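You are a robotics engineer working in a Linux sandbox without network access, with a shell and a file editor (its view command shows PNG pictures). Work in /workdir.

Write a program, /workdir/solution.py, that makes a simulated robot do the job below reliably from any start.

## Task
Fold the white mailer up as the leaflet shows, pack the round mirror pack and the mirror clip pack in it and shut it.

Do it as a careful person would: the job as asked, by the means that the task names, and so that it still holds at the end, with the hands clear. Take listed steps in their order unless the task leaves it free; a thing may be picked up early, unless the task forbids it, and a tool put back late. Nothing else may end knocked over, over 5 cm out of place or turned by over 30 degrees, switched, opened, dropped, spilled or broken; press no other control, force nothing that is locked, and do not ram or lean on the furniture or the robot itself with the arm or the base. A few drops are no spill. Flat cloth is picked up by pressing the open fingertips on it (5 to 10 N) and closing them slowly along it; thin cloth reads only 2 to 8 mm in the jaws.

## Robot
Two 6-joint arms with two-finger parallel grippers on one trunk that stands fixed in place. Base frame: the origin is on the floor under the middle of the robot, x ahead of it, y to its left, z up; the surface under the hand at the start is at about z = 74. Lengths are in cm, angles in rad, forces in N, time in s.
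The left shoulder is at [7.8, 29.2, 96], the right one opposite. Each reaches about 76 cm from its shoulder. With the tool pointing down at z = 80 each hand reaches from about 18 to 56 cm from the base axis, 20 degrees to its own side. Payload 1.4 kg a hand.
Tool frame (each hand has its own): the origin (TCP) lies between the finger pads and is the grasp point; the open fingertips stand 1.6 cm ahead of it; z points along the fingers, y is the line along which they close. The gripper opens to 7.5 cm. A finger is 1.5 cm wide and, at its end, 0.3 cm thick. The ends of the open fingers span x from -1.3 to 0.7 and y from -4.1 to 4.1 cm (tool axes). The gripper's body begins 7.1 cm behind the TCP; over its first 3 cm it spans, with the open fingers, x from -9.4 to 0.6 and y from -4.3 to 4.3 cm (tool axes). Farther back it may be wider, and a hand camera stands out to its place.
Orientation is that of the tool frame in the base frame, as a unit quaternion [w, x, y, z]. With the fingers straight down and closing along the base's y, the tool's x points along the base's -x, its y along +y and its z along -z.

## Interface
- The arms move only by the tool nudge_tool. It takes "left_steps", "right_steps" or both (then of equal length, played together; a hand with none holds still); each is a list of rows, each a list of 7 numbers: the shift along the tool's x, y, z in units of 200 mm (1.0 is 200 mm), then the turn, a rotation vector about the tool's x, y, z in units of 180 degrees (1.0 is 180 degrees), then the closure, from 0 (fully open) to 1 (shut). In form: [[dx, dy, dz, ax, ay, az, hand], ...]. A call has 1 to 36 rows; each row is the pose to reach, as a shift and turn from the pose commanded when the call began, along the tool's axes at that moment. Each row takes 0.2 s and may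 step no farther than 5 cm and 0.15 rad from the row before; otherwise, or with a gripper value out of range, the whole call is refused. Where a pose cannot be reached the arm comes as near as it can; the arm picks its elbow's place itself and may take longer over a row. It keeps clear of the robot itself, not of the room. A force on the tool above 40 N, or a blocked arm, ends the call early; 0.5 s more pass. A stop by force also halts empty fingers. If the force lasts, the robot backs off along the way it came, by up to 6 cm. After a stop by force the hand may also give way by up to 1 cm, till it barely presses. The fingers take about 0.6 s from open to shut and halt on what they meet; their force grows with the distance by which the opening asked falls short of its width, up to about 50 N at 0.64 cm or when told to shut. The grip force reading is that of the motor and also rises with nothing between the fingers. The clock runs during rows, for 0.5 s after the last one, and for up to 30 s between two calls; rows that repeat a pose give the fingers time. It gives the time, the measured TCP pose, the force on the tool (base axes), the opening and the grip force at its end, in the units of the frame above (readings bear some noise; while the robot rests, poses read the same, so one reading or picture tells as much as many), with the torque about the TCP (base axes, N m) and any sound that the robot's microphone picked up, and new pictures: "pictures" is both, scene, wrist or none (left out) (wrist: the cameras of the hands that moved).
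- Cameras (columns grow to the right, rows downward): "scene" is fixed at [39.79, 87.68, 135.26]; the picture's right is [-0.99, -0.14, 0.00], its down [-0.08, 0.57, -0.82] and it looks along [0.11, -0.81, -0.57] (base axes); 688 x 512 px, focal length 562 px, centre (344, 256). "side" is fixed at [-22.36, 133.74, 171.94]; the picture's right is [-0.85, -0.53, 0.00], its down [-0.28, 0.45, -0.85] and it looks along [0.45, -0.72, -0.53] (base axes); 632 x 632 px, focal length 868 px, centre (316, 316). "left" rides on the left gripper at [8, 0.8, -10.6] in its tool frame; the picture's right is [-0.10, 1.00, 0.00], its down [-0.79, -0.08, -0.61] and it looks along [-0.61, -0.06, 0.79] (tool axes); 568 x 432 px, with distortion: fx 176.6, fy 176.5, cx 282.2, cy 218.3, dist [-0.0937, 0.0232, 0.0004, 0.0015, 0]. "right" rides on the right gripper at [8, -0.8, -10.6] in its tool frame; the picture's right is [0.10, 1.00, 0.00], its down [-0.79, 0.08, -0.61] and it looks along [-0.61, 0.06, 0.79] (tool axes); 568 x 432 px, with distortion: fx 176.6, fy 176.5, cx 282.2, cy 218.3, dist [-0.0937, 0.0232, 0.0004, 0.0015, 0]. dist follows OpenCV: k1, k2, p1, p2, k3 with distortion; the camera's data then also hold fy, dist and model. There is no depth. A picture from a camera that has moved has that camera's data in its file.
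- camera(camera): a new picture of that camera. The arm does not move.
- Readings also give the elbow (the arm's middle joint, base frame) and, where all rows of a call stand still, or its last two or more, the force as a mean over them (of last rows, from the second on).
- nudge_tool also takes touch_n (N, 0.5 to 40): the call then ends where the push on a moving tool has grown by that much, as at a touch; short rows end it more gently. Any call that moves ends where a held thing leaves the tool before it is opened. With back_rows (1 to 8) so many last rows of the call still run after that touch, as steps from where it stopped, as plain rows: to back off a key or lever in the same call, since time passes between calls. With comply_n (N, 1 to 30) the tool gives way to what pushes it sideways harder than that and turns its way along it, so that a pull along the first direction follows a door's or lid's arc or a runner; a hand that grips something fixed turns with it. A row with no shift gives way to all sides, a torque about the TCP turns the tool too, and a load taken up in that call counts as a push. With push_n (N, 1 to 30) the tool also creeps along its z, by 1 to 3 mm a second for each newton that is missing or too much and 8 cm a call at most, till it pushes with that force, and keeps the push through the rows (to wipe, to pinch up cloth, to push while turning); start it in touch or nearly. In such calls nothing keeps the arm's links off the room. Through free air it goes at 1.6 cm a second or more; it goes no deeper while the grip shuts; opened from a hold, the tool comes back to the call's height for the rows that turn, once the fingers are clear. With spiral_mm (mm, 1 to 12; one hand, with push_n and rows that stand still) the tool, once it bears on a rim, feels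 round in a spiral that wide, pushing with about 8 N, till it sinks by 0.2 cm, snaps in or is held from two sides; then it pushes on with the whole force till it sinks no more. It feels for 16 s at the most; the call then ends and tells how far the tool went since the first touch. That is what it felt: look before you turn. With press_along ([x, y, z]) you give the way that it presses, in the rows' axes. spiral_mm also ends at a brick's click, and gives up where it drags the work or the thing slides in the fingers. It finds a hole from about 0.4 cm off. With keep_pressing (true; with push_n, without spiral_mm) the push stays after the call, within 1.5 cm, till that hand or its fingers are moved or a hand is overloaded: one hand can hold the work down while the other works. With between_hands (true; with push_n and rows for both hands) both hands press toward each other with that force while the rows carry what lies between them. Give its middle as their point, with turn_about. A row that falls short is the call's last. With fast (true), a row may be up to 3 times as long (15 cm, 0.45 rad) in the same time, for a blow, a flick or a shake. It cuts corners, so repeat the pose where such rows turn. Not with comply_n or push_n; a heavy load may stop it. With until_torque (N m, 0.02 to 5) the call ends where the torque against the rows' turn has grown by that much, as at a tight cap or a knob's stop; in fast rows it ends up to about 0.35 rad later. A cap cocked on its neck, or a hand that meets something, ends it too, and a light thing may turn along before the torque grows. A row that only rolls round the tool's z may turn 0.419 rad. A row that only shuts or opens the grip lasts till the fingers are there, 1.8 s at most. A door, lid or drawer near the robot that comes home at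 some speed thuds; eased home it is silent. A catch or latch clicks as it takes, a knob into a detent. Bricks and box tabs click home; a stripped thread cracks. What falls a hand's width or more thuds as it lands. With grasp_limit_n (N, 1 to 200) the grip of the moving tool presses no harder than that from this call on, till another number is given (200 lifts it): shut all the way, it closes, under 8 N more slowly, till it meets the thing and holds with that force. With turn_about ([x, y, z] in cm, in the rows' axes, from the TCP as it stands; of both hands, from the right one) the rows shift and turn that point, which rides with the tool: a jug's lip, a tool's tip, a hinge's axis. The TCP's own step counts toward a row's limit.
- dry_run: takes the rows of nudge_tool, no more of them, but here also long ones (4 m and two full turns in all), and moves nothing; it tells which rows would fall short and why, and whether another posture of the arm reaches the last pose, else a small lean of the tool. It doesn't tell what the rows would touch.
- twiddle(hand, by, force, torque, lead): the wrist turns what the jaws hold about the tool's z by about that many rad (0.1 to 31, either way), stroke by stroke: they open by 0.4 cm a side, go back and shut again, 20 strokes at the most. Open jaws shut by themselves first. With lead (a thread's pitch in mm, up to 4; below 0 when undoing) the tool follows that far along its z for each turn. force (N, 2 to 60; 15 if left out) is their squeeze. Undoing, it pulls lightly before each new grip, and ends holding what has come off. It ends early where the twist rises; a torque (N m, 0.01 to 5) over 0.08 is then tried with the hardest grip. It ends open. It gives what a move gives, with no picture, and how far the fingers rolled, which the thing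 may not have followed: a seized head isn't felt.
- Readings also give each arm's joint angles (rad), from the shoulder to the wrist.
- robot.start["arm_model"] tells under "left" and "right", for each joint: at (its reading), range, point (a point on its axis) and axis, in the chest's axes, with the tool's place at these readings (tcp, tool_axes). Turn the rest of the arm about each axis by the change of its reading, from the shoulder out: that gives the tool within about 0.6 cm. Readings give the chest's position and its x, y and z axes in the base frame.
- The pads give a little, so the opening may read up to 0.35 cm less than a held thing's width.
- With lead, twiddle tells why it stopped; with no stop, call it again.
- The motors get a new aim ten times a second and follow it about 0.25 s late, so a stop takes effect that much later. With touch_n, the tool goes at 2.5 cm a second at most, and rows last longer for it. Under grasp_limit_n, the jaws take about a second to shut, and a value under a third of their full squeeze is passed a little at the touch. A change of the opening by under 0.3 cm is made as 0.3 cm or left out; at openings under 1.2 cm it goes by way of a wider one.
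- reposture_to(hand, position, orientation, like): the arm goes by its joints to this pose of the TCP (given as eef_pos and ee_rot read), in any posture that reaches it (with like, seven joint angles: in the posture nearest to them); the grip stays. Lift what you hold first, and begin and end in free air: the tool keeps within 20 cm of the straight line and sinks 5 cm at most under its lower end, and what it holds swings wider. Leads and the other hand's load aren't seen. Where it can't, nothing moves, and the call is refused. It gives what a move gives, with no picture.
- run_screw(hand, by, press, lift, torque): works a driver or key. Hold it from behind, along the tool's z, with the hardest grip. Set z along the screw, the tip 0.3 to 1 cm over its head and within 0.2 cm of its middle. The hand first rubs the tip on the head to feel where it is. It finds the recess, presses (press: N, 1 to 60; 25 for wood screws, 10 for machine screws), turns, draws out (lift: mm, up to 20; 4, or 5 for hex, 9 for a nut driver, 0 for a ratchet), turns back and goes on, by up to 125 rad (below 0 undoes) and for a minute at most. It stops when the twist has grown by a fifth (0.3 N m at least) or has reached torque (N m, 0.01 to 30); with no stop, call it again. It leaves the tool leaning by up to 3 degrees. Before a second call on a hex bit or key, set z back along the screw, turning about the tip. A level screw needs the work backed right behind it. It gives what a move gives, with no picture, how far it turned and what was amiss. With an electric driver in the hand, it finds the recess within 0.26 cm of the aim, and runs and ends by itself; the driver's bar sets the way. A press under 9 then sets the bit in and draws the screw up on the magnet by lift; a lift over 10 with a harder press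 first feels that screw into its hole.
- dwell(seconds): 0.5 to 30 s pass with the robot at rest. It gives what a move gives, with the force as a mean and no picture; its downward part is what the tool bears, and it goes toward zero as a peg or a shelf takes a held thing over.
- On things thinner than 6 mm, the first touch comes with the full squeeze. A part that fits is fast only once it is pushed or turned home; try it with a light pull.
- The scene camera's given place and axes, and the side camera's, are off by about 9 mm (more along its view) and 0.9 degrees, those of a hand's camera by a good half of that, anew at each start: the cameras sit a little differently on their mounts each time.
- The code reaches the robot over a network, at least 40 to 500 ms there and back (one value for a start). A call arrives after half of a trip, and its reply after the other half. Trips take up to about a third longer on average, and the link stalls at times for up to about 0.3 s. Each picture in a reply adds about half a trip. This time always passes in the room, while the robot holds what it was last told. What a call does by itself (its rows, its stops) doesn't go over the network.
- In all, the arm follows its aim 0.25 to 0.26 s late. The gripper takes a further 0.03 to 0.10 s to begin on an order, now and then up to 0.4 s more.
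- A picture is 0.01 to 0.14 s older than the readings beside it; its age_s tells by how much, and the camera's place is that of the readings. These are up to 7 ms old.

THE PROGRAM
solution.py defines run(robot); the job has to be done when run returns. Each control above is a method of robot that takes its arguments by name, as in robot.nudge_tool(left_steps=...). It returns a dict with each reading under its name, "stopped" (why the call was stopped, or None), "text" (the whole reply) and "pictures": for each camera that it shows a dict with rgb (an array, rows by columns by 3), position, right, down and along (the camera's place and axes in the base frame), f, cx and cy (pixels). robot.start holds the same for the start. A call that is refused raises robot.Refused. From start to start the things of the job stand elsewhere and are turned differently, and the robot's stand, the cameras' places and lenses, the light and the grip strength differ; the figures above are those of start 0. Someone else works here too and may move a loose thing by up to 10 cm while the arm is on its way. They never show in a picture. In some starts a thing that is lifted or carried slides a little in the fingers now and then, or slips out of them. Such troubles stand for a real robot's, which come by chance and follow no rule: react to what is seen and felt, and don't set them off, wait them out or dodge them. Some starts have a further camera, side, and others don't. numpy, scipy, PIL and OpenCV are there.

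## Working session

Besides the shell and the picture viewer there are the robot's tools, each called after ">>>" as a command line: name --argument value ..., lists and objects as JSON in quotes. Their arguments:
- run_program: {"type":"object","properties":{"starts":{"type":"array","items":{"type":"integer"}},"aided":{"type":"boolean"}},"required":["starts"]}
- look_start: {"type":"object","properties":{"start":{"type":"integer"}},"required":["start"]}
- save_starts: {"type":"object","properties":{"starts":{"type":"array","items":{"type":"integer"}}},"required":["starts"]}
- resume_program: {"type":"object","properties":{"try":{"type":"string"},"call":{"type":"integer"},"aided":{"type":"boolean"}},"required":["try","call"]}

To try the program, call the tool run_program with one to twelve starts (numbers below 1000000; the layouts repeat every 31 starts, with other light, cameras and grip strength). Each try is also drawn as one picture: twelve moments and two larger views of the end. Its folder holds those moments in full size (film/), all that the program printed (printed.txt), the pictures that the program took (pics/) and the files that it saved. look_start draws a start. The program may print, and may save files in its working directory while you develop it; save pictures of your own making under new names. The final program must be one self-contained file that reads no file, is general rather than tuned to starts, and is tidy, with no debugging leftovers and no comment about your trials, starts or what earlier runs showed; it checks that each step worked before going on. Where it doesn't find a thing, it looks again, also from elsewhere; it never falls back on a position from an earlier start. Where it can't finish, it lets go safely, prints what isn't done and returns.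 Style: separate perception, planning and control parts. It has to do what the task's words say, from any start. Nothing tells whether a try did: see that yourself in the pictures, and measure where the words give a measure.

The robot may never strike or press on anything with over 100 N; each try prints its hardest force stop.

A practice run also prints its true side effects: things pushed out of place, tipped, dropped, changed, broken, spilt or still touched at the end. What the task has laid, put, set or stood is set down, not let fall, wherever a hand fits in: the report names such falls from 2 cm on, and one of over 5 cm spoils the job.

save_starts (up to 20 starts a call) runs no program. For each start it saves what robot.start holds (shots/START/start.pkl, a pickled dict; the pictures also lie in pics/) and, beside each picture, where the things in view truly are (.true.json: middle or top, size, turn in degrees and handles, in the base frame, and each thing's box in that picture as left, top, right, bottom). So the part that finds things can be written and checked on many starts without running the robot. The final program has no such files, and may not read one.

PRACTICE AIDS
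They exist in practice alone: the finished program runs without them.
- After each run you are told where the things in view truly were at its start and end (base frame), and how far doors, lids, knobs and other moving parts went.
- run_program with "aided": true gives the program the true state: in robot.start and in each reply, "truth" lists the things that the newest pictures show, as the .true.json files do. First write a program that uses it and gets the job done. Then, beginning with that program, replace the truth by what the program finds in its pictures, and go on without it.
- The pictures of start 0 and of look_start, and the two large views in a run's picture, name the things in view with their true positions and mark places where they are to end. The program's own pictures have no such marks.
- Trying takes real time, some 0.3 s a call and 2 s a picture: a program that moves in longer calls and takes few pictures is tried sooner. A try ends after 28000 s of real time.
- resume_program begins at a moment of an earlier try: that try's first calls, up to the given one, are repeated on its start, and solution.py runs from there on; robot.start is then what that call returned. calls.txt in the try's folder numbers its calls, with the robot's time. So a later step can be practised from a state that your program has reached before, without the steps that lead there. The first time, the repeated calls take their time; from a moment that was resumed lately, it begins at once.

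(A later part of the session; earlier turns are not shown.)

```bash
cd /workdir; cat src/3_planning.py
```

```text
# ======================================================================================
# Planning
#
# Routes are lists of waypoints in the mailer's frame. They are laid out for the left hand at
# work, with the right one helping; the control part mirrors them for the other side.
# ======================================================================================

@dataclass(frozen=True)
class Waypoint:
    """Brings a point of the tool to p (then on by shift); what is None stays as it is."""
    p: np.ndarray = None
    R: np.ndarray = None
    opening: float = None
    point: np.ndarray = field(default_factory=TIP.copy)
    shift: np.ndarray = field(default_factory=ZERO.copy)
    force: np.ndarray = field(default_factory=ZERO.copy)
    torque: np.ndarray = field(default_factory=ZERO.copy)
    speed: float = 3.0          # cm a row
    rows: int = 0               # spread over at least so many rows

    def but(self, *offset, **changes):
        return replace(self, **{'p': self.p + offset, **changes} if offset else changes)

    def pushing(self, force, flex=0.08):
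        """With a force, and aimed ahead by what the arm bends under it (cm/N)."""
        return replace(self, p=self.p + flex * force, force=force)


def by(*shift, **rest):
    return Waypoint(shift=vec(*shift), **rest)


def leaning(yaw=0, toward=0, tilt=0):
    """Fingers down and turned by yaw, then swung by tilt toward a bearing."""
    return turn(turn(UP, toward) @ EY, -tilt) @ turn(UP, yaw) @ DOWN


def pointing(bearing, dip):
    """Fingers toward a bearing and below the horizontal by dip, the camera under them."""
    return turn(UP, bearing) @ turn(EY, dip - 90) @ DOWN


def tool_axes(fingers_along, jaws_along):
    z = fingers_along / np.linalg.norm(fingers_along)
    y = jaws_along - z * (jaws_along @ z)
    y = y / np.linalg.norm(y)
    return np.c_[cross(y, z), y, z]


def sin(degrees):
    return np.sin(np.radians(degrees))


def cos(degrees):
    return np.cos(np.radians(degrees))


def fingertip(side, opening, x=TIP[0]):
    """The end of the finger on the tool's +y (side > 0) or -y side."""
    return vec(x, np.sign(side) * opening / 2, TIP[2])


def touching(frame, name, spot, R, shape=np.vstack(fingers(0)), inside=False):
    """Where the fingertips are when the fingers' shape just touches a panel's outer (or inner) face."""
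    p = apply(frame, (*spot, 0))
    points = apply(inverse(frame) @ placing(TIP, p, R), shape)
    heights = np.r_[0, points[within(name, points, 0.05), 2]]
    return p + frame[:3, 2] * (CARD - heights.min() if inside else -heights.max())


def pressing(spot, R, force, height):
    """Shut fingers come down on the card and hold it against the table."""
    p = vec(*spot, 0)
    return [Waypoint(p + height * UP, R, 0), Waypoint(p + 1.2 * UP, speed=1.3), Waypoint(p, speed=0.4),
            Waypoint(force=-force * UP, speed=1)]


def letting_up(height):
    return [Waypoint(speed=1), by(0, 0, height)]


# ---- Lifting a flap that lies flat -----------------------------------------------------

Flap = namedtuple('Flap', 'hinge outward length lean lift room squeeze')
WING_FLAP = Flap(vec(20.5, WING_CREASE, 0), EY, WING_END - WING_CREASE, 30, 45, 0.5, 12)
FRONT_FLAP = Flap(vec(-HALF_DEPTH, 4, 0), -EX, WALL, 20, 36, 0.8, 16)
INNER_FLAP = Flap(vec(0, INNER_CREASE, 0), EY, INNER_END - INNER_CREASE, 16, 37, 0.7, 16)


def astride(outward, lean, tip_over=1.5):
    """Jaws across a flap, the hand leaning along its crease and a little over its hinge."""
    along, jaws = (EX, EY) if abs(outward[1]) > 0.5 else (-EY, EX)
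    return turn(cross(UP, outward), tip_over) @ tool_axes(along * sin(lean) - UP * cos(lean), jaws)


def flap_pivot(flap, R, point, p, force):
    """The hand tips over about the finger that stands on the hinge, so the other one lifts the edge."""
    angles = [3, *np.linspace(0, flap.lift, int(flap.lift / 6) + 2)[1:]]
    return [Waypoint(p, turn(cross(flap.outward, UP), a) @ R, point=point, force=force, speed=0.25 if a < 4 else 1.3)
            for a in angles]


# ---- The back wall, by the lid's wing as a handle ----------------------------------------

def wing_handle(back, lid, wing, swivel, out=0.0, above=0.0):
    frame = panel_frames({'back': back, 'lid': lid, 'left wing': wing})['left wing']
    R = frame[:3, :3] @ tool_axes(vec(sin(swivel), -cos(swivel), 0), -UP)
    return Waypoint(apply(frame, (19.2, 12, CARD / 2 + above)) - out * R[:, 2], R)


def wing_scoop():
    """The lower finger slides under the lifted wing."""
    handle = wing_handle(0, 0, 30, 14, above=1.2)
    lower = fingertip(-handle.R[2, 1], 3.8)
    return [Waypoint(vec(18, 19, 7), handle.R, 3.75, lower), Waypoint(vec(19.5, 17, 3), point=lower),
            Waypoint(vec(19.5, 16.5, 0.7), point=lower, speed=1), Waypoint(vec(19.5, 13.6, 0.7), point=lower, speed=0.7),
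            handle.but(speed=0.7)]


def wing_loaded(back, lid, wing, swivel, wall_moment, lid_moment):
    """The handle with the wrench that bends the wall's and the lid's creases by these moments."""
    push = (wall_moment - lid_moment) / (WALL / 100)
    torque = (push * 0.058 * cos(lid) - lid_moment) * EY
    return wing_handle(back, lid, wing, swivel).pushing(push * vec(-sin(back), 0, cos(back)), 0.06).but(
        torque=torque, speed=1)


def back_wall_overfold(top):
    """Up with the lid straight, then on beyond upright with the lid bent back."""
    up = [wing_loaded(a, 3, np.interp(a, (40, 100), (30, 10)), np.interp(a, (0, 100), (14, -28)),
                      0.1 + a / 300, 0.05 + a / 600) for a in (15, 30, 45, 60, 75, 90, 102)]
    return up + [wing_loaded(a, 105 - a, 6, -28, 0.1 + a / 350, (105 - a) / 220) for a in (115, 128, top)]


def back_wall_return():
    return [wing_loaded(*state, 0) for state in ((140, -38, 6, -28, 0.3), (120, -32, 8, -28, 0.15),
                                                 (100, -25, 10, -25, 0), (88, -22, 10, -22, 0))]


# ---- The front wall ----------------------------------------------------------------------

def front_edge(start, angle, share=1.0, depth=1.1, out=0.0, speed=1.0):
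    """The outer finger behind the front wall's free edge, which lies `depth` up the finger."""
    tip_over, opening, push, pull = (np.interp(angle, (10, 45, 65, 85, 105, 125, 145), row) for row in (
        (22, 22, 20, 15, 10, 5, 5), (7.5, 7.5, 6, 4.9, 4.9, 4.9, 4.9), (3, 4, 5.5, 6.5, 7.5, 8, 9), (3, 2, 2, 4, 4, 2, 0)))
    up, normal = vec(-cos(angle), 0, sin(angle)), vec(sin(angle), 0, cos(angle))
    slope = max(angle, 90 - tip_over)
    p = vec(-HALF_DEPTH - out, 3.5, CARD / 2) + WALL * up - CARD / 2 * normal - depth * vec(-cos(slope), 0, sin(slope))
    force = share * (push * np.clip((angle - start) / 15, 0, 1) * normal - pull * up)
    waypoint = Waypoint(p, astride(-EX, 33, tip_over), opening, fingertip(-1, opening, 0.3), speed=speed)
    waypoint = waypoint.pushing(force, 0.06)
    return waypoint.but(0, 0, max(0.0, 0.3 - waypoint.p[2])) if angle > 90 else waypoint


def front_wall_sweep(start, top):
    """The way in under the edge, the overfold and the way back."""
    approach = [front_edge(start, start, 0, -5, 1.2, 3), front_edge(start, start, 0, -2, 1.2, 2),
                front_edge(start, start, 0, 1, 0.8, 0.7)]
    fold = [front_edge(start, start, speed=0.4), front_edge(start, start + 4, speed=0.3)]
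    fold += [front_edge(start, a, speed=0.6 if a < 40 else 1) for a in np.linspace(start + 15, top, 6)]
    back = [front_edge(start, top * part, share) for part, share in ((0.88, 0.5), (0.74, 0.1), (0.6, 0), (0.48, 0))]
    return approach, fold, back


def front_wall_ease(angle):
    """Shut fingers push the front wall back out from inside."""
    R = astride(-EX, 25, 0)
    p = touching(panel_frames({'front': angle})['front'], 'front', (-11.8, 6), R, inside=True)
    start = Waypoint(p + 3.5 * EX, R, 0)
    return [start.but(0, 0, 6), start.but(speed=1.5), Waypoint(p, speed=0.8), start.but(speed=1), start.but(0, 0, 6)]


# ---- Ears and side walls -----------------------------------------------------------------

EAR_STATIONS = (-45, 0, 60, 135)
EAR_LEANS = {'front': ((55, 0, 15), (58, -15, 16), (60, -70, 15), (55, -100, 12)),
             'back': ((40, -80, 40), (60, -90, 35), (65, -90, 28), (60, -45, 22))}


def ear_fold(mailer, wall, top):
    """Shut fingers sweep an ear in, well beyond square. Gives the fold and the way back."""
    name, behind = f'left {wall} ear', wall == 'back'
    start = mailer[name]

    def at(angle, share=1.0, off=0.0, speed=1.2):
        frame = panel_frames({'front': 86, 'back': 85, name: angle})[name]
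        R = leaning(*(np.interp(angle, EAR_STATIONS, column) for column in np.transpose(EAR_LEANS[wall])))
        spot = (9.85 if behind else -9.85, EAR_CREASE + np.interp(angle, EAR_STATIONS, (4.8, 4.8, 4.4, 3.9)))
        force = share * (0.4 + 1.4 * (angle - start) / (140 - start)) * frame[:3, 2]
        return Waypoint(touching(frame, name, spot, R) - off * frame[:3, 2], R, 0, speed=speed).pushing(force)

    first, last = at(start, 0, 1.2, 1.5), at(top / 2, 0, 0.7)
    approach = ([first.but(-7, 6.5, 6, speed=3), first.but(0, 4.5, 0)] if behind
                else [first.but(0, 0, 7, speed=3), first.but(0, 0, 4.5)])
    fold = [at(angle) for angle in np.linspace(start + 10, top, 12)]
    return approach + [first] + fold, [at(top * 0.85, 0.5), at(top * 0.68, 0), last, last.but(-2 * behind, 2, 7)]


def over_side_wall(tilt):
    return turn(EY, -8) @ leaning(0, -90, tilt)


def side_wall_roll(mailer):
    """The inner finger rolls the inner wall over, while the outer one keeps the outer wall upright."""
    start = mailer['left top'] + mailer['left inner']
    route = []
    for outer, bend, radius, tilt, widest in (
            (0, start, 5.2, 50, 0), (3, start + 20, 5.2, 50, 0), (10, 58, 5.2, 45, 0), (24, 74, 5.1, 40, 2),
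            (43, 86, 5, 35, 5), (62, 98, 5, 30, 7.4), (75, 116, 4.9, 24, 7.4), (80, 140, 4.8, 17, 7.4),
            (83, 163, 4.6, 10, 7.4)):
        top = bend * (0.25 + 0.25 * (bend / 180) ** 2)
        frames = panel_frames({'left outer': outer, 'left top': top, 'left inner': bend - top})
        R, wall = over_side_wall(tilt), frames['left outer']
        p = touching(frames['left inner'], 'left inner', (-0.5, INNER_CREASE + radius), R, fingers(0)[1])
        opening = np.clip((apply(wall, (0, 12, 0)) - p) @ wall[:3, 2] / (R[:, 1] @ wall[:3, 2]), 0, widest) if widest else 0
        push = (9 + 0.07 * bend) / radius
        force = -push * wall[:3, 1] if bend < 125 else vec(0, -1.5, -push * sin(bend))
        route.append(Waypoint(p, R, opening, fingertip(-1, opening), speed=1).pushing(force))
    under = route[0].but(0, 0, max(0.0, 0.6 - route[0].p[2]))
    return [under.but(0, 4, 5, speed=3), under.but(0, 2.5, 0), under] + route[1:]


# ---- The packs ---------------------------------------------------------------------------

GRASP_POINT = vec(-0.6, 0, 0.9)
PACK_SEATS = {'round mirror pack': vec(0.8, 4.3, 0), 'mirror clip pack': vec(0.8, -3.7, 0)}


def reaching_for(p, R):
    """Open jaws come down round a pack that lies at p."""
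    grasp = Waypoint(p + 1.1 * UP, R, SPAN, GRASP_POINT)
    return [grasp.but(0, 0, 2, speed=1.5), grasp.but(speed=0.6)]


def setting_down(p, R):
    seat = Waypoint(p + 1.1 * UP, R, point=GRASP_POINT)
    return [seat.but(0, 0, 1.5, speed=1.5), seat.but(speed=0.4, force=-2 * UP)]


# ---- The tuck flap and the wings -----------------------------------------------------------

def lid_frames(rise, tuck=0.0):
    """The frames with the lid `rise` above shut."""
    return panel_frames({'back': 91, 'lid': 89 - rise, 'tuck': tuck})


def rise_of(mailer):
    return 180 - mailer['back'] - mailer['lid']


def tuck_handle(rise, tuck, out=0.0):
    frame = lid_frames(rise, tuck)['tuck']
    R = frame[:3, :3] @ tool_axes(vec(-sin(18), -cos(18), 0), -UP)
    return Waypoint(apply(frame, (TUCK_CREASE + 3.8, 6, CARD / 2)) - out * R[:, 2], R)


def tuck_loaded(rise, tuck, share=1.0):
    """The handle with the wrench that bends the tuck's crease and leaves the lid's alone."""
    moment = share * np.interp(tuck, (0, 15, 120), (0.04, 0.18, 0.42))
    lid, handle = lid_frames(rise)['lid'], tuck_handle(rise, tuck)
    force = -moment / 0.13 * lid[:3, 2]
    lever = handle.p - apply(lid, (TUCK_CREASE, 0, CARD / 2))
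    return handle.but(force=force, torque=(-moment - cross(lever, force)[1] / 100) * EY, speed=1.3)


def tuck_crease(mailer, top):
    """The jaws take the tuck flap from the side. Gives the approach, the fold and the way back."""
    rise, start = rise_of(mailer), mailer['tuck']
    near = tuck_handle(rise, start, 7)
    approach = [Waypoint(near.p - 7 * EX, pointing(-60, 35), 6), near, tuck_handle(rise, start).but(speed=1.2)]
    fold = [tuck_loaded(*state) for state in ((99, 20), (99, 45), (103, 70), (109, top)) if state[1] > start]
    return approach, fold, [tuck_loaded(106, top - 17, 0.4), tuck_loaded(104, 0.6 * top, 0)]


def wing_grip(lid, wing, out=0.0):
    frame = panel_frames({'back': 89, 'lid': lid, 'left wing': wing})['left wing']
    R = frame[:3, :3] @ tool_axes(vec(-sin(25), -cos(25), 0), -UP)
    return Waypoint(apply(frame, (20.3, 11.6, CARD / 2)) - out * R[:, 2], R)


def wing_crease(mailer):
    """The jaws take the wing and turn it forward. Gives the approach, the fold and the way back."""
    lid, start = 91 - rise_of(mailer), mailer['left wing']
    p = wing_grip(lid, start).p
    R = turn(EY, np.clip(1 - lid, -10, 10)) @ pointing(-76 + 0.7 * start, 25)
    approach = [Waypoint(p - 8 * R[:, 2] + vec(-5, 0, 3), pointing(-60, 40), 5.25), Waypoint(p - 7 * R[:, 2], R),
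                Waypoint(p, speed=1.2), wing_grip(-10, max(22, start)).but(opening=1.9, speed=1)]
    fold = [wing_grip(-3, a).but(torque=0.001 * a * UP, speed=1.5) for a in np.linspace(max(35, start), 102, 5)]
    return approach, fold, [wing_grip(-3, a).but(speed=2) for a in (90, 75, 60)]


def wing_flatten(mailer, top):
    """The front finger sweeps the wing on and pinches it against the lid. Gives the fold and the way back."""
    lid, start = 91 - rise_of(mailer), mailer['left wing']
    R = turn(EY, np.clip(1 - lid, -10, 10)) @ pointing(-78, 21)

    def at(angle, share=1.0, out=0.0):
        frame = panel_frames({'back': 89, 'lid': lid, 'left wing': angle})['left wing']
        opening = np.interp(angle, (0, 60, 100, 130, 180), (3, 5.8, 5.6, 3.9, 0.6))
        p = apply(frame, (20.3, WING_CREASE + 4.2, -np.interp(angle, (0, 60, 110), (0.5, 0.3, 0)))) + out * EY
        force = -share * np.interp(angle, (50, 70, 110, 140, 170), (0.3, 1.2, 2.2, 1.5, 0)) * EY
        return Waypoint(p, R, opening, fingertip(-R[0, 1], opening), speed=1).pushing(force)

    fold = [at(start, 0, 7).but(speed=3), at(start, 0, 1.2), at(start + 10)]
    fold += [at(a) for a in (80, 95, 115, 135, 155, top) if a > start + 10]
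    return fold, [at(a, 0) for a in (150, 130, 110, 95)] + [at(90, 0, 7)]


# ---- Shutting the lid: the mailer stands sideways, its lid toward the left hand ----------------

def from_behind(dip):
    return turn(UP, 180) @ pointing(0, dip)


def lid_push(start, rise, share=1.0):
    R = turn(UP, 15) @ from_behind(np.interp(rise, (0, 110), (72, 16)))
    frame = lid_frames(rise)['lid']
    force = share * np.interp(rise, (0, start - 15, start), (3.5, 1.3, 0)) * frame[:3, 2]
    return Waypoint(touching(frame, 'lid', (23, 0), R), R, 0, speed=1.2).pushing(force)


def wall_stop(wall, spot):
    """Open jaws against the outside of the front or the back wall, so that the box cannot slide."""
    R = pointing(0, 38) if wall == 'front' else from_behind(36)
    return Waypoint(touching(panel_frames({wall: 90})[wall], wall, (spot, 0), R, np.vstack(fingers(SPAN))),
                    R, SPAN, speed=1)


def lid_corner(rise, tuck, lean=22, dip=None):
    """One finger on the tuck flap and one on the lid; with dip, the one on the lid alone."""
    frames = lid_frames(rise, tuck)
    on_tuck, on_lid = apply(frames['tuck'], (TUCK_CREASE + 4, 0, 0)), apply(frames['lid'], (TUCK_CREASE - 4, 0, 0))
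    span, both = on_lid - on_tuck, dip is None
    if both:
        dip = min(90 - np.degrees(np.arctan2(span[2], span[0])), np.interp(rise, (36, 60), (90, 70)))
    R = turn(EY, dip - 90) @ turn(UP, -90) @ turn(EY, -lean) @ DOWN
    opening = min(np.linalg.norm(span), SPAN) if both else SPAN
    force = frames['lid'][:3, 2] * np.interp(rise, (0, 35, 55), (4, 1.5, 0))
    force = force + both * 0.06 * max(tuck - 50, 0) * frames['tuck'][:3, 2]
    finger = fingertip(-R[0, 1] if both else R[0, 1], opening, 0.45)
    return Waypoint(on_tuck if both else on_lid, R, opening, finger, speed=0.8).pushing(force, 0.06)
```

```bash
cd /workdir; cat src/4_control.py
```

```text
# ======================================================================================
# Control
# ======================================================================================

Target = namedtuple('Target', 'pose opening wrench speed rows')
MOST_ROWS, LONGEST_ROW, WIDEST_TURN = 36, 4.9, 0.145


def read_pose(reply, name):
    w, x, y, z = reply[f'{name}_ee_rot']
    return pose(Rotation.from_quat((x, y, z, w)).as_matrix(), reply[f'{name}_eef_pos'])


class Hand:
    """One arm: what it reads, what it was last told, and how to tell it to reach true poses."""

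    def __init__(self, name, start):
        self.name = name
        self.command = read_pose(start, name)
        mount = inverse(self.command) @ camera_pose(start['pictures'][name])
        self.arm = Arm(start['arm_model'][name], np.array(start['chest position']), mount)
        self.trend = np.zeros(6)        # the way each joint last moved
        self.read(start)
        self.target = Target(self.pose, self.opening, np.zeros(6), 0, 0)

    def read(self, reply):
        self.measured, self.opening = read_pose(reply, self.name), reply[f'{self.name}_opening']
        self.q = self.arm.solve(self.measured, np.array(reply[f'{self.name}_joint angles'])[Arm.JOINTS], true=False)[0]

    @property
    def pose(self):
        return self.arm.true_chain(self.q)[0]

    def stay(self):
        self.target = Target(self.pose, self.target.opening, np.zeros(6), 0, 0)

    def commands(self, path):
        """For each target, the pose to ask for: ahead by the joints' friction and by their give."""
        arm, trend, commands = self.arm, self.trend, []
        last_q = arm.solve(self.target.pose, self.q)[0]
        last_give = arm.deflection(last_q, self.target.wrench)
        for target in path:
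            q, miss = arm.solve(target.pose, last_q)
            if miss > 0.8:
                raise Trouble(f'a pose is out of the {self.name} arm\'s reach')
            give = arm.deflection(q, target.wrench)
            motion, ease = q - last_q + 0.1 * (give - last_give), 2 / max(target.rows, 1)
            trend = trend + np.clip(np.where(np.abs(motion) > 0.0003 * ease, np.sign(motion), trend) - trend, -ease, ease)
            aim = q + trend * arm.friction_lag(q) + give - Arm.DRIFT
            commands.append(arm.chain(np.clip(aim, arm.low + 0.01, arm.high - 0.01))[0])
            last_q, last_give = q, give
        return commands, trend

    def row(self, command, opening):
        step = inverse(self.command) @ command
        return [float(v) for v in (*step[:3, 3] / 20, *to_rotvec(step[:3, :3]) / np.pi, np.clip(1 - opening / SPAN, 0, 1))]


def interpolate(routes):
    """Routes of targets, played together, as equally long paths with one target a row."""
    longest = max(map(len, routes))
    routes = [route + route[-1:] * (longest - len(route)) for route in routes]
    paths = [[] for _ in routes]
    for i in range(1, longest):
        count = 1
        for a, b in (route[i - 1:i + 1] for route in routes):
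            distance, angle = gap(a.pose, b.pose)
            count = max(count, b.rows, distance / b.speed, angle / min(0.1, 0.08 * b.speed),
                        np.linalg.norm(b.wrench - a.wrench) / (3 * b.speed))
        for path, (a, b) in zip(paths, (route[i - 1:i + 1] for route in routes)):
            path += [Target(between(a.pose, b.pose, u, TIP), a.opening + u * (b.opening - a.opening),
                            a.wrench + u * (b.wrench - a.wrench), b.speed, b.rows)
                     for u in np.linspace(0, 1, int(np.ceil(count - 1e-6)) + 1)[1:]]
    return paths


class Motion:
    """All talk with the robot."""

    def __init__(self, robot):
        self.robot = robot
        self.hands = {name: Hand(name, robot.start) for name in HANDS}
        self.clicks = 0

    def call(self, tool, **arguments):
        try:
            reply = getattr(self.robot, tool)(**arguments)
        except self.robot.Refused as refusal:
            raise Trouble(f'{tool} was refused: {refusal}') from refusal
        if 'left_eef_pos' in reply:
            for hand in self.hands.values():
                hand.read(reply)
        self.clicks += sum(line.count('click') for line in reply['text'].splitlines() if line.startswith('heard'))
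        return reply

    def wait(self, seconds):
        self.call('dwell', seconds=seconds)

    def view(self, name, picture=None):
        picture = picture or self.call('camera', camera=name)['pictures'][name]
        own, other = self.hands[name], self.hands[OTHER[name]]
        solids = own.arm.solids(own.q, own.opening)[:-1] + other.arm.solids(other.q, other.opening)
        return View(picture, own.arm.camera(own.q), solids)

    def follow(self, routes, hold=1, grip=None):
        """Plays routes of targets (by hand's name); then `hold` rows stand still."""
        hands = [self.hands[name] for name in routes]
        paths = interpolate([[hand.target] + routes[hand.name] for hand in hands])
        commands, trends = zip(*(hand.commands(path) for hand, path in zip(hands, paths)))
        rows, last = [], [hand.command for hand in hands]
        for now, targets in zip(zip(*commands), zip(*paths)):
            parts = np.max([np.divide(gap(a, b), (LONGEST_ROW, WIDEST_TURN)) for a, b in zip(last, now)])
            rows += [[(between(a, b, u, ZERO), target) for a, b, target in zip(last, now, targets)]
                     for u in np.linspace(0, 1, int(parts) + 2)[1:]]
            last = now
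        rows += rows[-1:] * hold
        for hand, trend in zip(hands, trends):
            hand.trend = trend
        for first in range(0, len(rows), MOST_ROWS):
            self.play(hands, rows[first:first + MOST_ROWS], {} if grip is None else {'grasp_limit_n': grip})

    def play(self, hands, rows, options):
        steps = {f'{hand.name}_steps': [hand.row(row[k][0], row[k][1].opening) for row in rows]
                 for k, hand in enumerate(hands)}
        reply = self.call('nudge_tool', **steps, **options)
        for hand, (command, target) in zip(hands, rows[-1]):
            hand.command, hand.target = command, target
        short = [line for line in reply['text'].splitlines() if 'out of reach' in line]
        if reply['stopped'] or short:
            for hand in hands:
                hand.command = hand.measured
                hand.stay()
            raise Trouble(reply['stopped'] or short[0])

    def anchor(self, name):
        """Makes sure, in free air, that the robot holds the very command that the hand believes."""
        hand = self.hands[name]
        x, y, z, w = Rotation.from_matrix(hand.command[:3, :3]).as_quat()
        self.call('reposture_to', hand=name, position=hand.command[:3, 3].tolist(),
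                  orientation=[float(v) for v in (w, x, y, z)], like=np.insert(hand.q, 2, 0).tolist())


class Work:
    """The hands as seen from a frame on the table; if mirrored, left and right change places."""

    def __init__(self, motion, frame, mirrored=False):
        self.motion, self.frame, self.wait = motion, frame, motion.wait
        self.flip = np.diag([1, -1 if mirrored else 1, 1, 1.0])
        self.hands = {role: motion.hands[OTHER[role] if mirrored else role] for role in HANDS}

    def local(self, M):
        return self.flip @ inverse(self.frame) @ M @ self.flip

    def tip(self, role, point=TIP):
        return apply(self.local(self.hands[role].pose), point)

    def aim(self, role):
        return self.local(self.hands[role].target.pose)

    def opening(self, role):
        return self.hands[role].opening

    def targets(self, role, route):
        M, opening, targets = self.aim(role), self.hands[role].target.opening, []
        to_base = (self.frame @ self.flip)[:3, :3]
        for w in route:
            M = placing(w.point, (apply(M, w.point) if w.p is None else w.p) + w.shift, M[:3, :3] if w.R is None else w.R)
            opening = opening if w.opening is None else w.opening
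            wrench = np.r_[to_base @ w.force, self.flip[1, 1] * to_base @ w.torque]
            targets.append(Target(self.frame @ self.flip @ M @ self.flip, opening, wrench, w.speed, w.rows))
        return targets

    def move(self, left=None, right=None, hold=1, grip=None):
        routes = {self.hands[role].name: self.targets(role, route if isinstance(route, list) else [route])
                  for role, route in zip(HANDS, (left, right)) if route is not None}
        self.motion.follow(routes, hold, grip)


# ---- Skills: each plays its routes and reacts to what the hands feel ----------------------------

def drag(work, change, spots, axes, force=10):
    """Both hands press on the card and slide it by `change`, a pose in the mailer's frame."""
    level, down = vec(1, 1, 0), -force * UP
    work.move(*(pressing(spots[role], axes[role], force, 8) for role in HANDS))
    goals = {role: apply(change, work.tip(role) * level) for role in HANDS}
    for pull in (0.5, 0.6, 0.7):
        left_over = {role: (goals[role] - work.tip(role)) * level for role in HANDS}
        if max(map(np.linalg.norm, left_over.values())) < 0.6:
            break
        forces = {role: down + pull * force * e / max(np.linalg.norm(e), 0.6) for role, e in left_over.items()}
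        work.move(*([Waypoint(force=forces[role], speed=0.8), Waypoint(goals[role], force=forces[role], speed=0.8)]
                    for role in HANDS))
    work.move(*([Waypoint(work.tip(role) * level, force=down, speed=1)] + letting_up(8) for role in HANDS))


def tow(work, frame):
    """The left hand takes the front wall between its fingers and leads the mailer to a new frame."""
    grip = Waypoint(vec(-6.5, 1, 4), leaning(-90, -90, 10))
    work.move([grip.but(0, 0, 9, opening=4.1), grip.but(speed=1.5)])
    work.move(Waypoint(opening=0), hold=6, grip=20)
    work = Work(work.motion, frame)
    work.move(grip.but(0, 0, 0.1, speed=1))
    work.move(Waypoint(opening=4.1), hold=2)
    work.move(by(0, 0, 10))


def lift_flap(work, flap, rest, force=15):
    """Pinches a flat flap between its hinge and its edge, and levers the edge up."""
    R, down = astride(flap.outward, flap.lean), -force * UP
    x = TIP[0] - np.clip(5 * R[2, 0], -0.7, 0.7)
    middle = vec(x, 0, TIP[2])
    for room in (flap.room, flap.room + 0.35, flap.room + 0.7):
        place = flap.hinge + flap.outward * (flap.length + room - SPAN / 2)
        work.move([Waypoint(place + 9 * UP, R, SPAN, middle)] * int(room == flap.room)
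                  + [Waypoint(place + 3 * UP, R, SPAN, middle)])
        aim = place
        for retry in (True, True, False):
            work.move([Waypoint(aim + UP, point=middle, speed=1), Waypoint(aim, point=middle, speed=0.4),
                       Waypoint(force=down, speed=1)])
            error = (work.tip('left', middle) - place) @ flap.outward
            if abs(error) < 0.2 or not retry:
                break
            aim = aim - error * flap.outward
            work.move([Waypoint(speed=1.5), by(0, 0, 1.5, speed=1)])
        work.move(Waypoint(opening=SPAN - (room + error + 0.3), force=down), hold=4, grip=30)
        work.move(Waypoint(opening=4.9, force=down), hold=3, grip=flap.squeeze)
        if work.opening('left') > flap.length - 1:
            break
        work.move([Waypoint(speed=1.5), by(0, 0, 2, speed=1)])
    else:
        raise Trouble('the fingers did not catch the edge of a flap')
    pivot = fingertip(-R[:, 1] @ flap.outward, work.opening('left'), x)
    work.move(flap_pivot(flap, R, pivot, apply(work.aim('left'), pivot) * (1, 1, 0) + 0.1 * UP, down))
    work.wait(rest)
    work.move([Waypoint(opening=SPAN, force=0.8 * down), Waypoint(speed=1), by(*(2 * flap.outward + 2.6 * UP), speed=1),
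               by(*(3 * flap.outward + 5 * UP), R=R)])


def hold_floor(work, spot, R, force):
    work.move(right=pressing(spot, R, force, 10))


def raise_back_wall(work, top):
    hold_floor(work, (-2, -3), leaning(90, 10, 30), 16)
    work.move(wing_scoop())
    work.move(wing_handle(0, 0, 30, 14).but(opening=0), hold=8, grip=25)
    if not 0.08 < work.opening('left') < 0.8:
        raise Trouble('the jaws missed the wing')
    work.move(back_wall_overfold(top))
    work.wait(25)
    work.move(back_wall_return())
    work.move(Waypoint(opening=4.5), hold=3)
    work.move(wing_handle(88, -22, 10, -22, out=7).but(speed=1.5))
    work.move(right=letting_up(10))


def raise_front_wall(work, mailer, top, force=17):
    def braced(route):
        work.move(route, [Waypoint(force=vec(-0.6 * w.force[0], 0, -force)) for w in route])

    approach, fold, back = front_wall_sweep(mailer['front'], top)
    hold_floor(work, (2, -7.8), leaning(90, 85, 25), force)
    work.move(approach, grip=30)
    braced(fold)
    work.wait(25)
    braced(back)
    work.move(by(-1, 1, 6))
    work.move(right=letting_up(10))


def ease_front_wall(work, angle):
    hold_floor(work, (0, -6.5), leaning(90, 90, 22), 12)
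    work.move(front_wall_ease(angle))
    work.move(right=letting_up(10))


def fold_ear(work, mailer, wall, top):
    fold, back = ear_fold(mailer, wall, top)
    hold_floor(work, (0, -5.5), leaning(90, 90, 20), 12)
    work.move(fold)
    work.wait(15)
    work.move(back)
    work.move(right=letting_up(10))


def roll_side_wall(work, mailer):
    hold_floor(work, (0, -5.5), leaning(90, 90, 20), 14)
    work.move(side_wall_roll(mailer), grip=30)
    # A low, hard pinch brings the tabs over their slots; under a light one the wall can sink into them.
    work.move([Waypoint(vec(-0.3, 10.1, 2.5), over_side_wall(2), 3.4, speed=0.8), Waypoint(vec(-0.3, 10.1, 0.8), speed=0.6)])
    work.move([Waypoint(vec(-0.3, 10.5, 0.8), opening=1.1, rows=8), Waypoint(opening=0, rows=3)], hold=6, grip=45)
    work.move(Waypoint(speed=1), hold=8, grip=7)
    work.move(Waypoint(force=-10 * UP, speed=1), hold=5)
    work.move(Waypoint(force=-10 * UP, speed=1), hold=8, grip=4)
    work.move(Waypoint(speed=1))
    work.move(Waypoint(opening=3), hold=3)
    work.move(Waypoint(vec(0, 10.35, 9.5), speed=1.5))


def press_side_wall(work):
    work.move(Waypoint(vec(0, 10.35, 9.5), over_side_wall(2), 0), hold=8, grip=20)
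    work.move([Waypoint(vec(0, 10.45, 7.1), speed=0.5), Waypoint(force=-20 * UP, speed=0.7)])
    work.move([Waypoint(speed=1.5), by(0, 0, 4)])


def hold_tray(work):
    hold_floor(work, (-3.7, -4), leaning(90, 72, 25), 16)


def crease_by_handle(work, routes, squeeze, rest):
    approach, fold, back = routes
    work.move(approach)
    work.move(Waypoint(opening=1.9, speed=1))
    work.move(Waypoint(opening=0), hold=6, grip=squeeze)
    if not 0.08 < work.opening('left') < 1.0:
        raise Trouble('the jaws missed the flap')
    work.move(fold)
    work.wait(rest)
    work.move(back)
    work.move(Waypoint(opening=3.5), hold=2)
    work.move(by(*(-7 * work.aim('left')[:3, 2])))


def flatten_wing(work, mailer, top):
    fold, back = wing_flatten(mailer, top)
    work.move(fold, grip=20)
    work.wait(15)
    work.move(back)


def lower_lid(work, mailer, depth):
    """The left hand swings the lid over from behind until it stays leaning forward."""
    start, stop = rise_of(mailer), wall_stop('front', -9.8)
    first = lid_push(start, start + 10)
    work.move([first.but(4, 0, 3, speed=3), first])
    work.move(right=[stop.but(-5, 0, 4, speed=3), stop.but(-1.5, 0, 0, speed=3), stop])
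    work.move([lid_push(start, rise) for rise in np.linspace(start, 60, 6)])
    work.move(right=by(-10, 0, 3))
    work.move([lid_push(start, rise) for rise in np.linspace(55, depth, 2)])
    work.wait(3)
    work.move([lid_push(start, rise, 0) for rise in (58, 70, 80)] + [Waypoint(vec(12, 0, 13), from_behind(45))])


class TuckGuide:
    """The right hand leads the lid's front corner, while the left one backs up the box."""

    def __init__(self, work):
        self.work, self.stop, self.extra = work, wall_stop('back', 12), ZERO

    def begin(self, mailer):
        corner = lid_corner(rise_of(mailer), mailer['tuck'])
        self.work.move([self.stop.but(3, 0, 1, speed=3), self.stop])
        self.work.move(right=[Waypoint(vec(-16, 0, 22), pointing(0, 70), SPAN), corner.but(0, 0, 3, speed=3),
                              corner.but(0, 0, 0.5)], grip=40)

    def brace(self, *route):
        counters = [-max(w.force[0] - 0.5, 0) * EX for w in route]
        self.work.move([self.stop.pushing(force, 0.05) for force in counters], list(route))

    def lead(self, rise, tuck):
        corner = lid_corner(rise, tuck)
        corner = corner.but(*(0.1 * self.extra), force=corner.force + self.extra)
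        self.brace(corner)
        behind = corner.p - self.work.tip('right', corner.point) + (self.work.tip('left') - self.stop.p) * EX
        self.extra = self.extra + np.clip(1.5 * behind * (1, 0, 1), -1.2, 1.2)

    def press_home(self):
        shut = lid_corner(0, 90, 15, 60)
        self.brace(lid_corner(20, 100, 15, 55), lid_corner(10, 90, 15, 58), shut, shut.but(force=-14 * UP))
        self.work.wait(25)

    def leave(self):
        self.work.move([Waypoint(), by(5, 0, 5)], [Waypoint(speed=1), by(0, 0, 6)])
```

```bash
cd /workdir; cat chk.py; cat t5.py; cat t.py; grep -n "def tframe" -A25 ctl.py
```

```text
"""offline kinematic checker for mailer.py"""
from mailer import *
import pickle,sys
ST=pickle.load(open('/workdir/shots/1/start.pkl','rb'))
class Fake:
    class Refused(Exception): pass
    def __init__(s):
        s.start=ST; s.rows=[]; s.H={h:Hand(h,ST) for h in HANDS}; s.cmd={h:s.H[h].command for h in HANDS}; s.q={h:s.H[h].q for h in HANDS}; s.op={h:7.5 for h in HANDS}; s.tag=''; s.tq=dict(s.q)
    def reply(s):
        r=dict(text='',stopped=None)
        for h in HANDS:
            x,y,z,w=Rotation.from_matrix(s.cmd[h][:3,:3]).as_quat(); o=s.op[h]
            r.update({h+'_eef_pos':s.cmd[h][:3,3],h+'_ee_rot':[w,x,y,z],h+'_joint angles':np.insert(s.q[h],2,0),h+'_opening':6.2 if abs(o-4.9)<.01 else max(o,.24)})
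        return r
    def nudge_tool(s,left_steps=None,right_steps=None,**k):
        base=dict(s.cmd); S={h:x for h,x in zip(HANDS,(left_steps,right_steps)) if x}
        for i in range(len(next(iter(S.values())))):
            for h,x in S.items():
                r=np.array(x[i]); s.cmd[h]=base[h]@pose(from_rotvec(r[3:6]*np.pi),r[:3]*20); s.op[h]=7.5*(1-r[6]); s.q[h]=s.H[h].arm.solve(s.cmd[h],s.q[h],true=False)[0]
            for h in S: s.tq[h]=s.H[h].arm.solve(s.T[h][i],s.tq[h],true=False)[0]
            s.rows.append((dict(s.q),dict(s.op),dict(s.tq),tuple(S),s.tag))
        return s.reply()
    def dwell(s,**k): return s.reply()
    reposture_to=dwell
_play=Motion.play
def play(s,hands,rows,o):
    s.robot.T={h.name:[r[k][1].pose for r in rows] for k,h in enumerate(hands)}; return _play(s,hands,rows,o)
Motion.play=play
def cloud(arm,h,q,op):
    M,J,_=arm.chain(q); c=.8*SIGN[h]
    cyl=np.array([(-4.4+3.2*np.cos(t),3.2*np.sin(t),z) for t in np.arange(0,6.28,.6) for z in np.arange(-10,-23,-2.)])
    f=fingers(op); G={'f':np.vstack(f)[::2],'body':block((-9.4,.6,-4.3,4.3,-7.1),(-9.4,.6,-4.3,4.3,-10.1),(6,6,2)),'wrist':cyl,
      'cam':np.r_[block((7,10.5,c-1.4,c+1.4,-10),(7,10.5,c-1.4,c+1.4,-13.5),(2,2,3)),block((-2,8,-.7,.7,-12),(-2,8,-.7,.7,-13.5),(6,2,2))]}
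    P=apply(M,np.vstack(list(G.values()))); N=np.concatenate([[n]*len(v) for n,v in G.items()])
    u=J[4]-apply(M,[-4.35,0,-16.7]); u/=np.linalg.norm(u); L=np.r_[np.linspace(J[4],J[4]+3*u,3),np.linspace(J[4],J[3],4),np.linspace(J[3],J[2],10)]
    return np.r_[P,L],np.r_[N,['link']*len(L)],np.r_[np.zeros(len(P)),[3.3]*len(L)],np.linalg.norm(J[3]-J[1])
def pdist(P,A):
    Bv=np.roll(A,-1,0)-A; d=P[:,None,:2]-A; t=np.clip((d*Bv).sum(2)/(Bv*Bv).sum(1),0,1); e=np.linalg.norm(d-t[...,None]*Bv,axis=2).min(1)
    e[((d[...,0]*Bv[:,1]-d[...,1]*Bv[:,0])<0).all(1)]=0
    return np.hypot(e,np.maximum(np.abs(P[:,2]-.15)-.15,0))
def report(f,mailer=None,ok=(),every=2,lim=.7):
    from scipy.spatial.distance import cdist
    out={}; lo=lambda k,v: out.__setitem__(k,min(out.get(k,99),v))
    for q,op,cmd,moved,tag in f.rows[::-every][::-1]:
        C={h:cloud(f.H[h].arm,h,q[h],op[h]) for h in HANDS}
        for h in moved:
            A=f.H[h].arm; m=np.degrees(np.minimum(q[h]-A.low,A.high-q[h])); P,N,r,ext=C[h]
            if m.min()<6: lo(f'{h[0]}J{m.argmin()}',m.min())
            pl=np.maximum(P[:,0]-r-16.5,P[:,2]-r-85).min()
            if pl<.5: lo(h[0]+'plate',pl)
            P,N,r,ext=cloud(A,h,cmd[h],op[h])
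            if ext>49.3: lo(h[0]+'EXT',50-ext)
            tb=(P[:,2]-r-74)[N!='f'].min()
            if tb<1: lo(h[0]+'table',tb)
            m_=tag if isinstance(tag,Mailer) else mailer
            if m_ is not None:
                for n,F in zip(PANELS,world_frames(m_)):
                    if abs(F[2,2])>.999 and abs(F[2,3]-74)<.05: continue
                    d=pdist(apply(inverse(F),P),PANELS[n].outline)-r
                    for k in set(N[d<lim]):
                        if not any(o in n or o==h[0]+k for o in ok if k=='f' or o==h[0]+k): lo(f'{h[0]}{k}:{n}',d[N==k].min())
        a,b=C['left'],C['right']; d=(cdist(a[0][::2],b[0][::2])-a[2][::2,None]-b[2][None,::2]).min()
        if d<3.5: lo('apart',d)
    return ' '.join(f'{k}={v:.1f}' for k,v in out.items()).replace('left ','l').replace('right ','r').replace('front ear','fe').replace('back ear','be')
def trial(fn,X,y,hd,ang={},mirror=False,ok=(),clash=True,start=None):
    f=Fake(); mo=Motion(f); m=Mailer(planar(X,y,hd,74)).folded(ang); (start or stand_by)(mo,m); f.rows=[]; w=Work(mo,m.frame,mirror)
    try: fn(w,m); 
    except Trouble as t: return 'TROUBLE '+str(t)[-17:]+' @%d'%len(f.rows)
    return report(f,(m.mirrored() if mirror else m) if clash else None,ok) or 'ok'
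def stand_by(mo,m):
    w=Work(mo,planar(*m.frame[:2,3],0,74)); w.move(Waypoint(vec(-6,20,17),pointing(0,75),0),Waypoint(vec(-6,-20,17),pointing(0,75),0))
W1={'back':83,'lid':-27,'left wing':15,'left back ear':-41,'right back ear':-41}
W2={**W1,'front':84,'left front ear':-42,'right front ear':-42}
W3={**W2,**{f'{s} {w} ear':85 for s in HANDS for w in('front','back')}}
TRAY={**W3,'front':89,'back':89,**{f'{s} {w}':90 for s in HANDS for w in('outer','top','inner','front ear','back ear')}}
from chk import *
from multiprocessing import Pool
def sb(w,m): stand_by(w.motion,m)
def wrap_(f): 
    def g(w,m): f(w,m); sb(w,m)
    return g
OPS={
'fpinch':(lambda w,m: lift_flap(w,FRONT_FLAP,1),W1,('front',)),
'sweep':(lambda w,m: raise_front_wall(w,m,158),{**W1,'front':11},('front',)),
'ease':(lambda w,m: ease_front_wall(w,79),{**W2,'front':96},('front',)),
'fear':(lambda w,m: fold_ear(w,m,'front',135),W2,('left front ear',)),
'bear':(lambda w,m: fold_ear(w,m,'back',135),{**W3,'left back ear':-41},('left back ear',)),
'ipinch':(lambda w,m: lift_flap(w,INNER_FLAP,1),W3,()),
'roll':(lambda w,m: (roll_side_wall(w,m),press_side_wall(w),w.move(right=letting_up(10))),{**W3,'left inner':13},('left',)),
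'tuck':(lambda w,m: (hold_tray(w),crease_by_handle(w,tuck_crease(m,92),40,1),w.move(right=letting_up(10))),TRAY,('tuck',)),
'wing':(lambda w,m: (hold_tray(w),crease_by_handle(w,wing_crease(m),12,1),w.move(right=letting_up(10))),TRAY,('left wing','lid')),
'flat':(lambda w,m: (hold_tray(w),flatten_wing(w,m,172),w.move(right=letting_up(10))),{**TRAY,'left wing':57,'lid':-18},('left wing','lid')),
}
def job(a): f,ang,ok=OPS[a[0]]; return a,trial(wrap_(f),*a[1:],ang,ok=ok)
if __name__=='__main__':
    L=[(n,*P) for n in sys.argv[1].split(',') for P in eval(sys.argv[2])]
    for a,r in Pool(2).map(job,L): print(*a,r)
from mailer import *
import pickle,json,glob,time
def start(s):
    st=pickle.load(open(f'shots/{s}/start.pkl','rb')); t={}
    for f in glob.glob(f'shots/{s}/pics/*.true.json'):
        d=json.load(open(f)); d=d if isinstance(d,list) else d.get('things',d)
        for x in d: t[x['name']]=x
    def meas(h):
        w,x,y,z=st[h+'_ee_rot']; return pose(Rotation.from_quat([x,y,z,w]).as_matrix(),st[h+'_eef_pos'])
    arms={h:Arm(st['arm_model'][h],np.array(st['chest position']),inverse(meas(h))@camera_pose(st['pictures'][h])) for h in HANDS}
    q={h:np.array(st[h+'_joint angles'])[Arm.JOINTS] for h in HANDS}; so={h:arms[h].solids(q[h],7.5) for h in HANDS}
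    return st,t,{h:View(st['pictures'][h],arms[h].camera(q[h]),so[h][:-1]+so[OTHER[h]]) for h in HANDS}
if __name__=='__main__':
  tops=[]
  for s in range(31):
    st,t,V=start(s); m=t['white mailer']; Tm=Mailer(planar(*m['centre'][:2],m['yaw']+90,74)); o=[]; acc=[]
    for h,v in V.items():
        t0=time.time(); b=find_blank(v,74); d=inverse(Tm.frame)@b.frame; ok=locate_camera(v,b); o.append('%5.1f %5.1f %4.0f %s %s w%.2f'%(*d[:2,3],heading_of(d),'ok' if ok else 'NO',support([v],b),v.wood_warmth))
        v.camera=Tm.frame@inverse(b.frame)@v.camera
        if ok: acc.append(from_above(v,74))
    print(s,' | '.join(o),round(time.time()-t0,1))
    seen=np.any([a[0] for a in acc],0); wood=np.any([a[2] for a in acc],0); im=np.dstack([seen*120+wood*100,seen*120+wood*60,seen*120-wood*60]).astype(np.uint8)[::-1,::-1].copy()
    cv2.putText(im,str(s),(2,12),0,.5,(255,255,0)); 
    for x in (20,40,60): im[199-2*x,::4]=255
    for y in (-40,0,40): im[::4,299-2*(y+75)]=255
    tops.append(im[30:])
  tops+=[tops[0]*0]*4; cv2.imwrite('v/m.png',np.vstack([np.hstack(tops[i:i+5]) for i in range(0,35,5)])[...,::-1])
153:def tframe(b,cams=('side','scene'),tag=None,quiet=False):
154-    """true box frame and angles"""
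155-    t=b.truth(cams); m=t.get('white mailer')
156-    if m is None: t.update(b.truth(('left','right'))); m=t['white mailer']
157-    A=[(0,0)]; P=[m['centre'][:2]]
158-    for k,v in PIV.items():
159-        if k in t: A.append(v); P.append(t[k]['pivot'][:2])
160-    a=np.radians(m['yaw']+90); A=np.array(A); P=np.array(P)
161-    if len(A)>2:
162-        a0=A-A.mean(0); p0=P-P.mean(0); a=np.arctan2((a0[:,0]*p0[:,1]-a0[:,1]*p0[:,0]).sum(),(a0*p0).sum())
163-    R=Rz(np.degrees(a)); c=P.mean(0)-R[:2,:2]@A.mean(0)
164-    b.ang={''.join(w[0] for w in k.split()):v['now'] for k,v in sorted(t.items()) if 'now' in v}
165-    if not quiet: b.log(tag or 'T',b.n,c.round(1),round(np.degrees(a),1),*(('tilt',m['tilt'],m['centre'][2]) if m['tilt'] else ()),' '.join(f'{k}={v:.0f}' for k,v in b.ang.items() if abs(v)>1.5))
166-    return T(R,[*c,74])
167-class Fake:
168-    """kinematics only: catches unreachable rows and python errors"""
169-    class Refused(Exception): pass
170-    def __init__(s,ang={}): s.ang=ang; s.start=Fake.st
171-def _fake_call(s,name,**k):
172-    s.n+=1; return dict(text='',stopped=None,truth=[])
173-def fake(fn,ang={}):
174-    import collections; Fake.st=collections.defaultdict(lambda:7.)
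175-    import builtins,sys
176-    Bot2.call=_fake_call; Bot2.meas=lambda s,h:s.cmd[h]; Bot2.force=lambda s,h:np.zeros(3); Bot2.snap=lambda *a,**k:None; Bot2.mark=lambda *a:None; Bot2.state=lambda *a,**k:None
177-    def q(s,h):
178-        Q=s.mem.setdefault('fq',{}); K=s.kin[h]; q0=Q.get(h,K.q0); Q[h]=K.ik(s.cmd[h],q0,true=False,n=60)[0]; return Q[h]
--
186:def tframe(b,*a,**k):
187-    if FAKE is not None:
188-        import collections; b.ang=collections.defaultdict(float,FAKE); return b.B
189-    return _tf(b,*a,**k)
```

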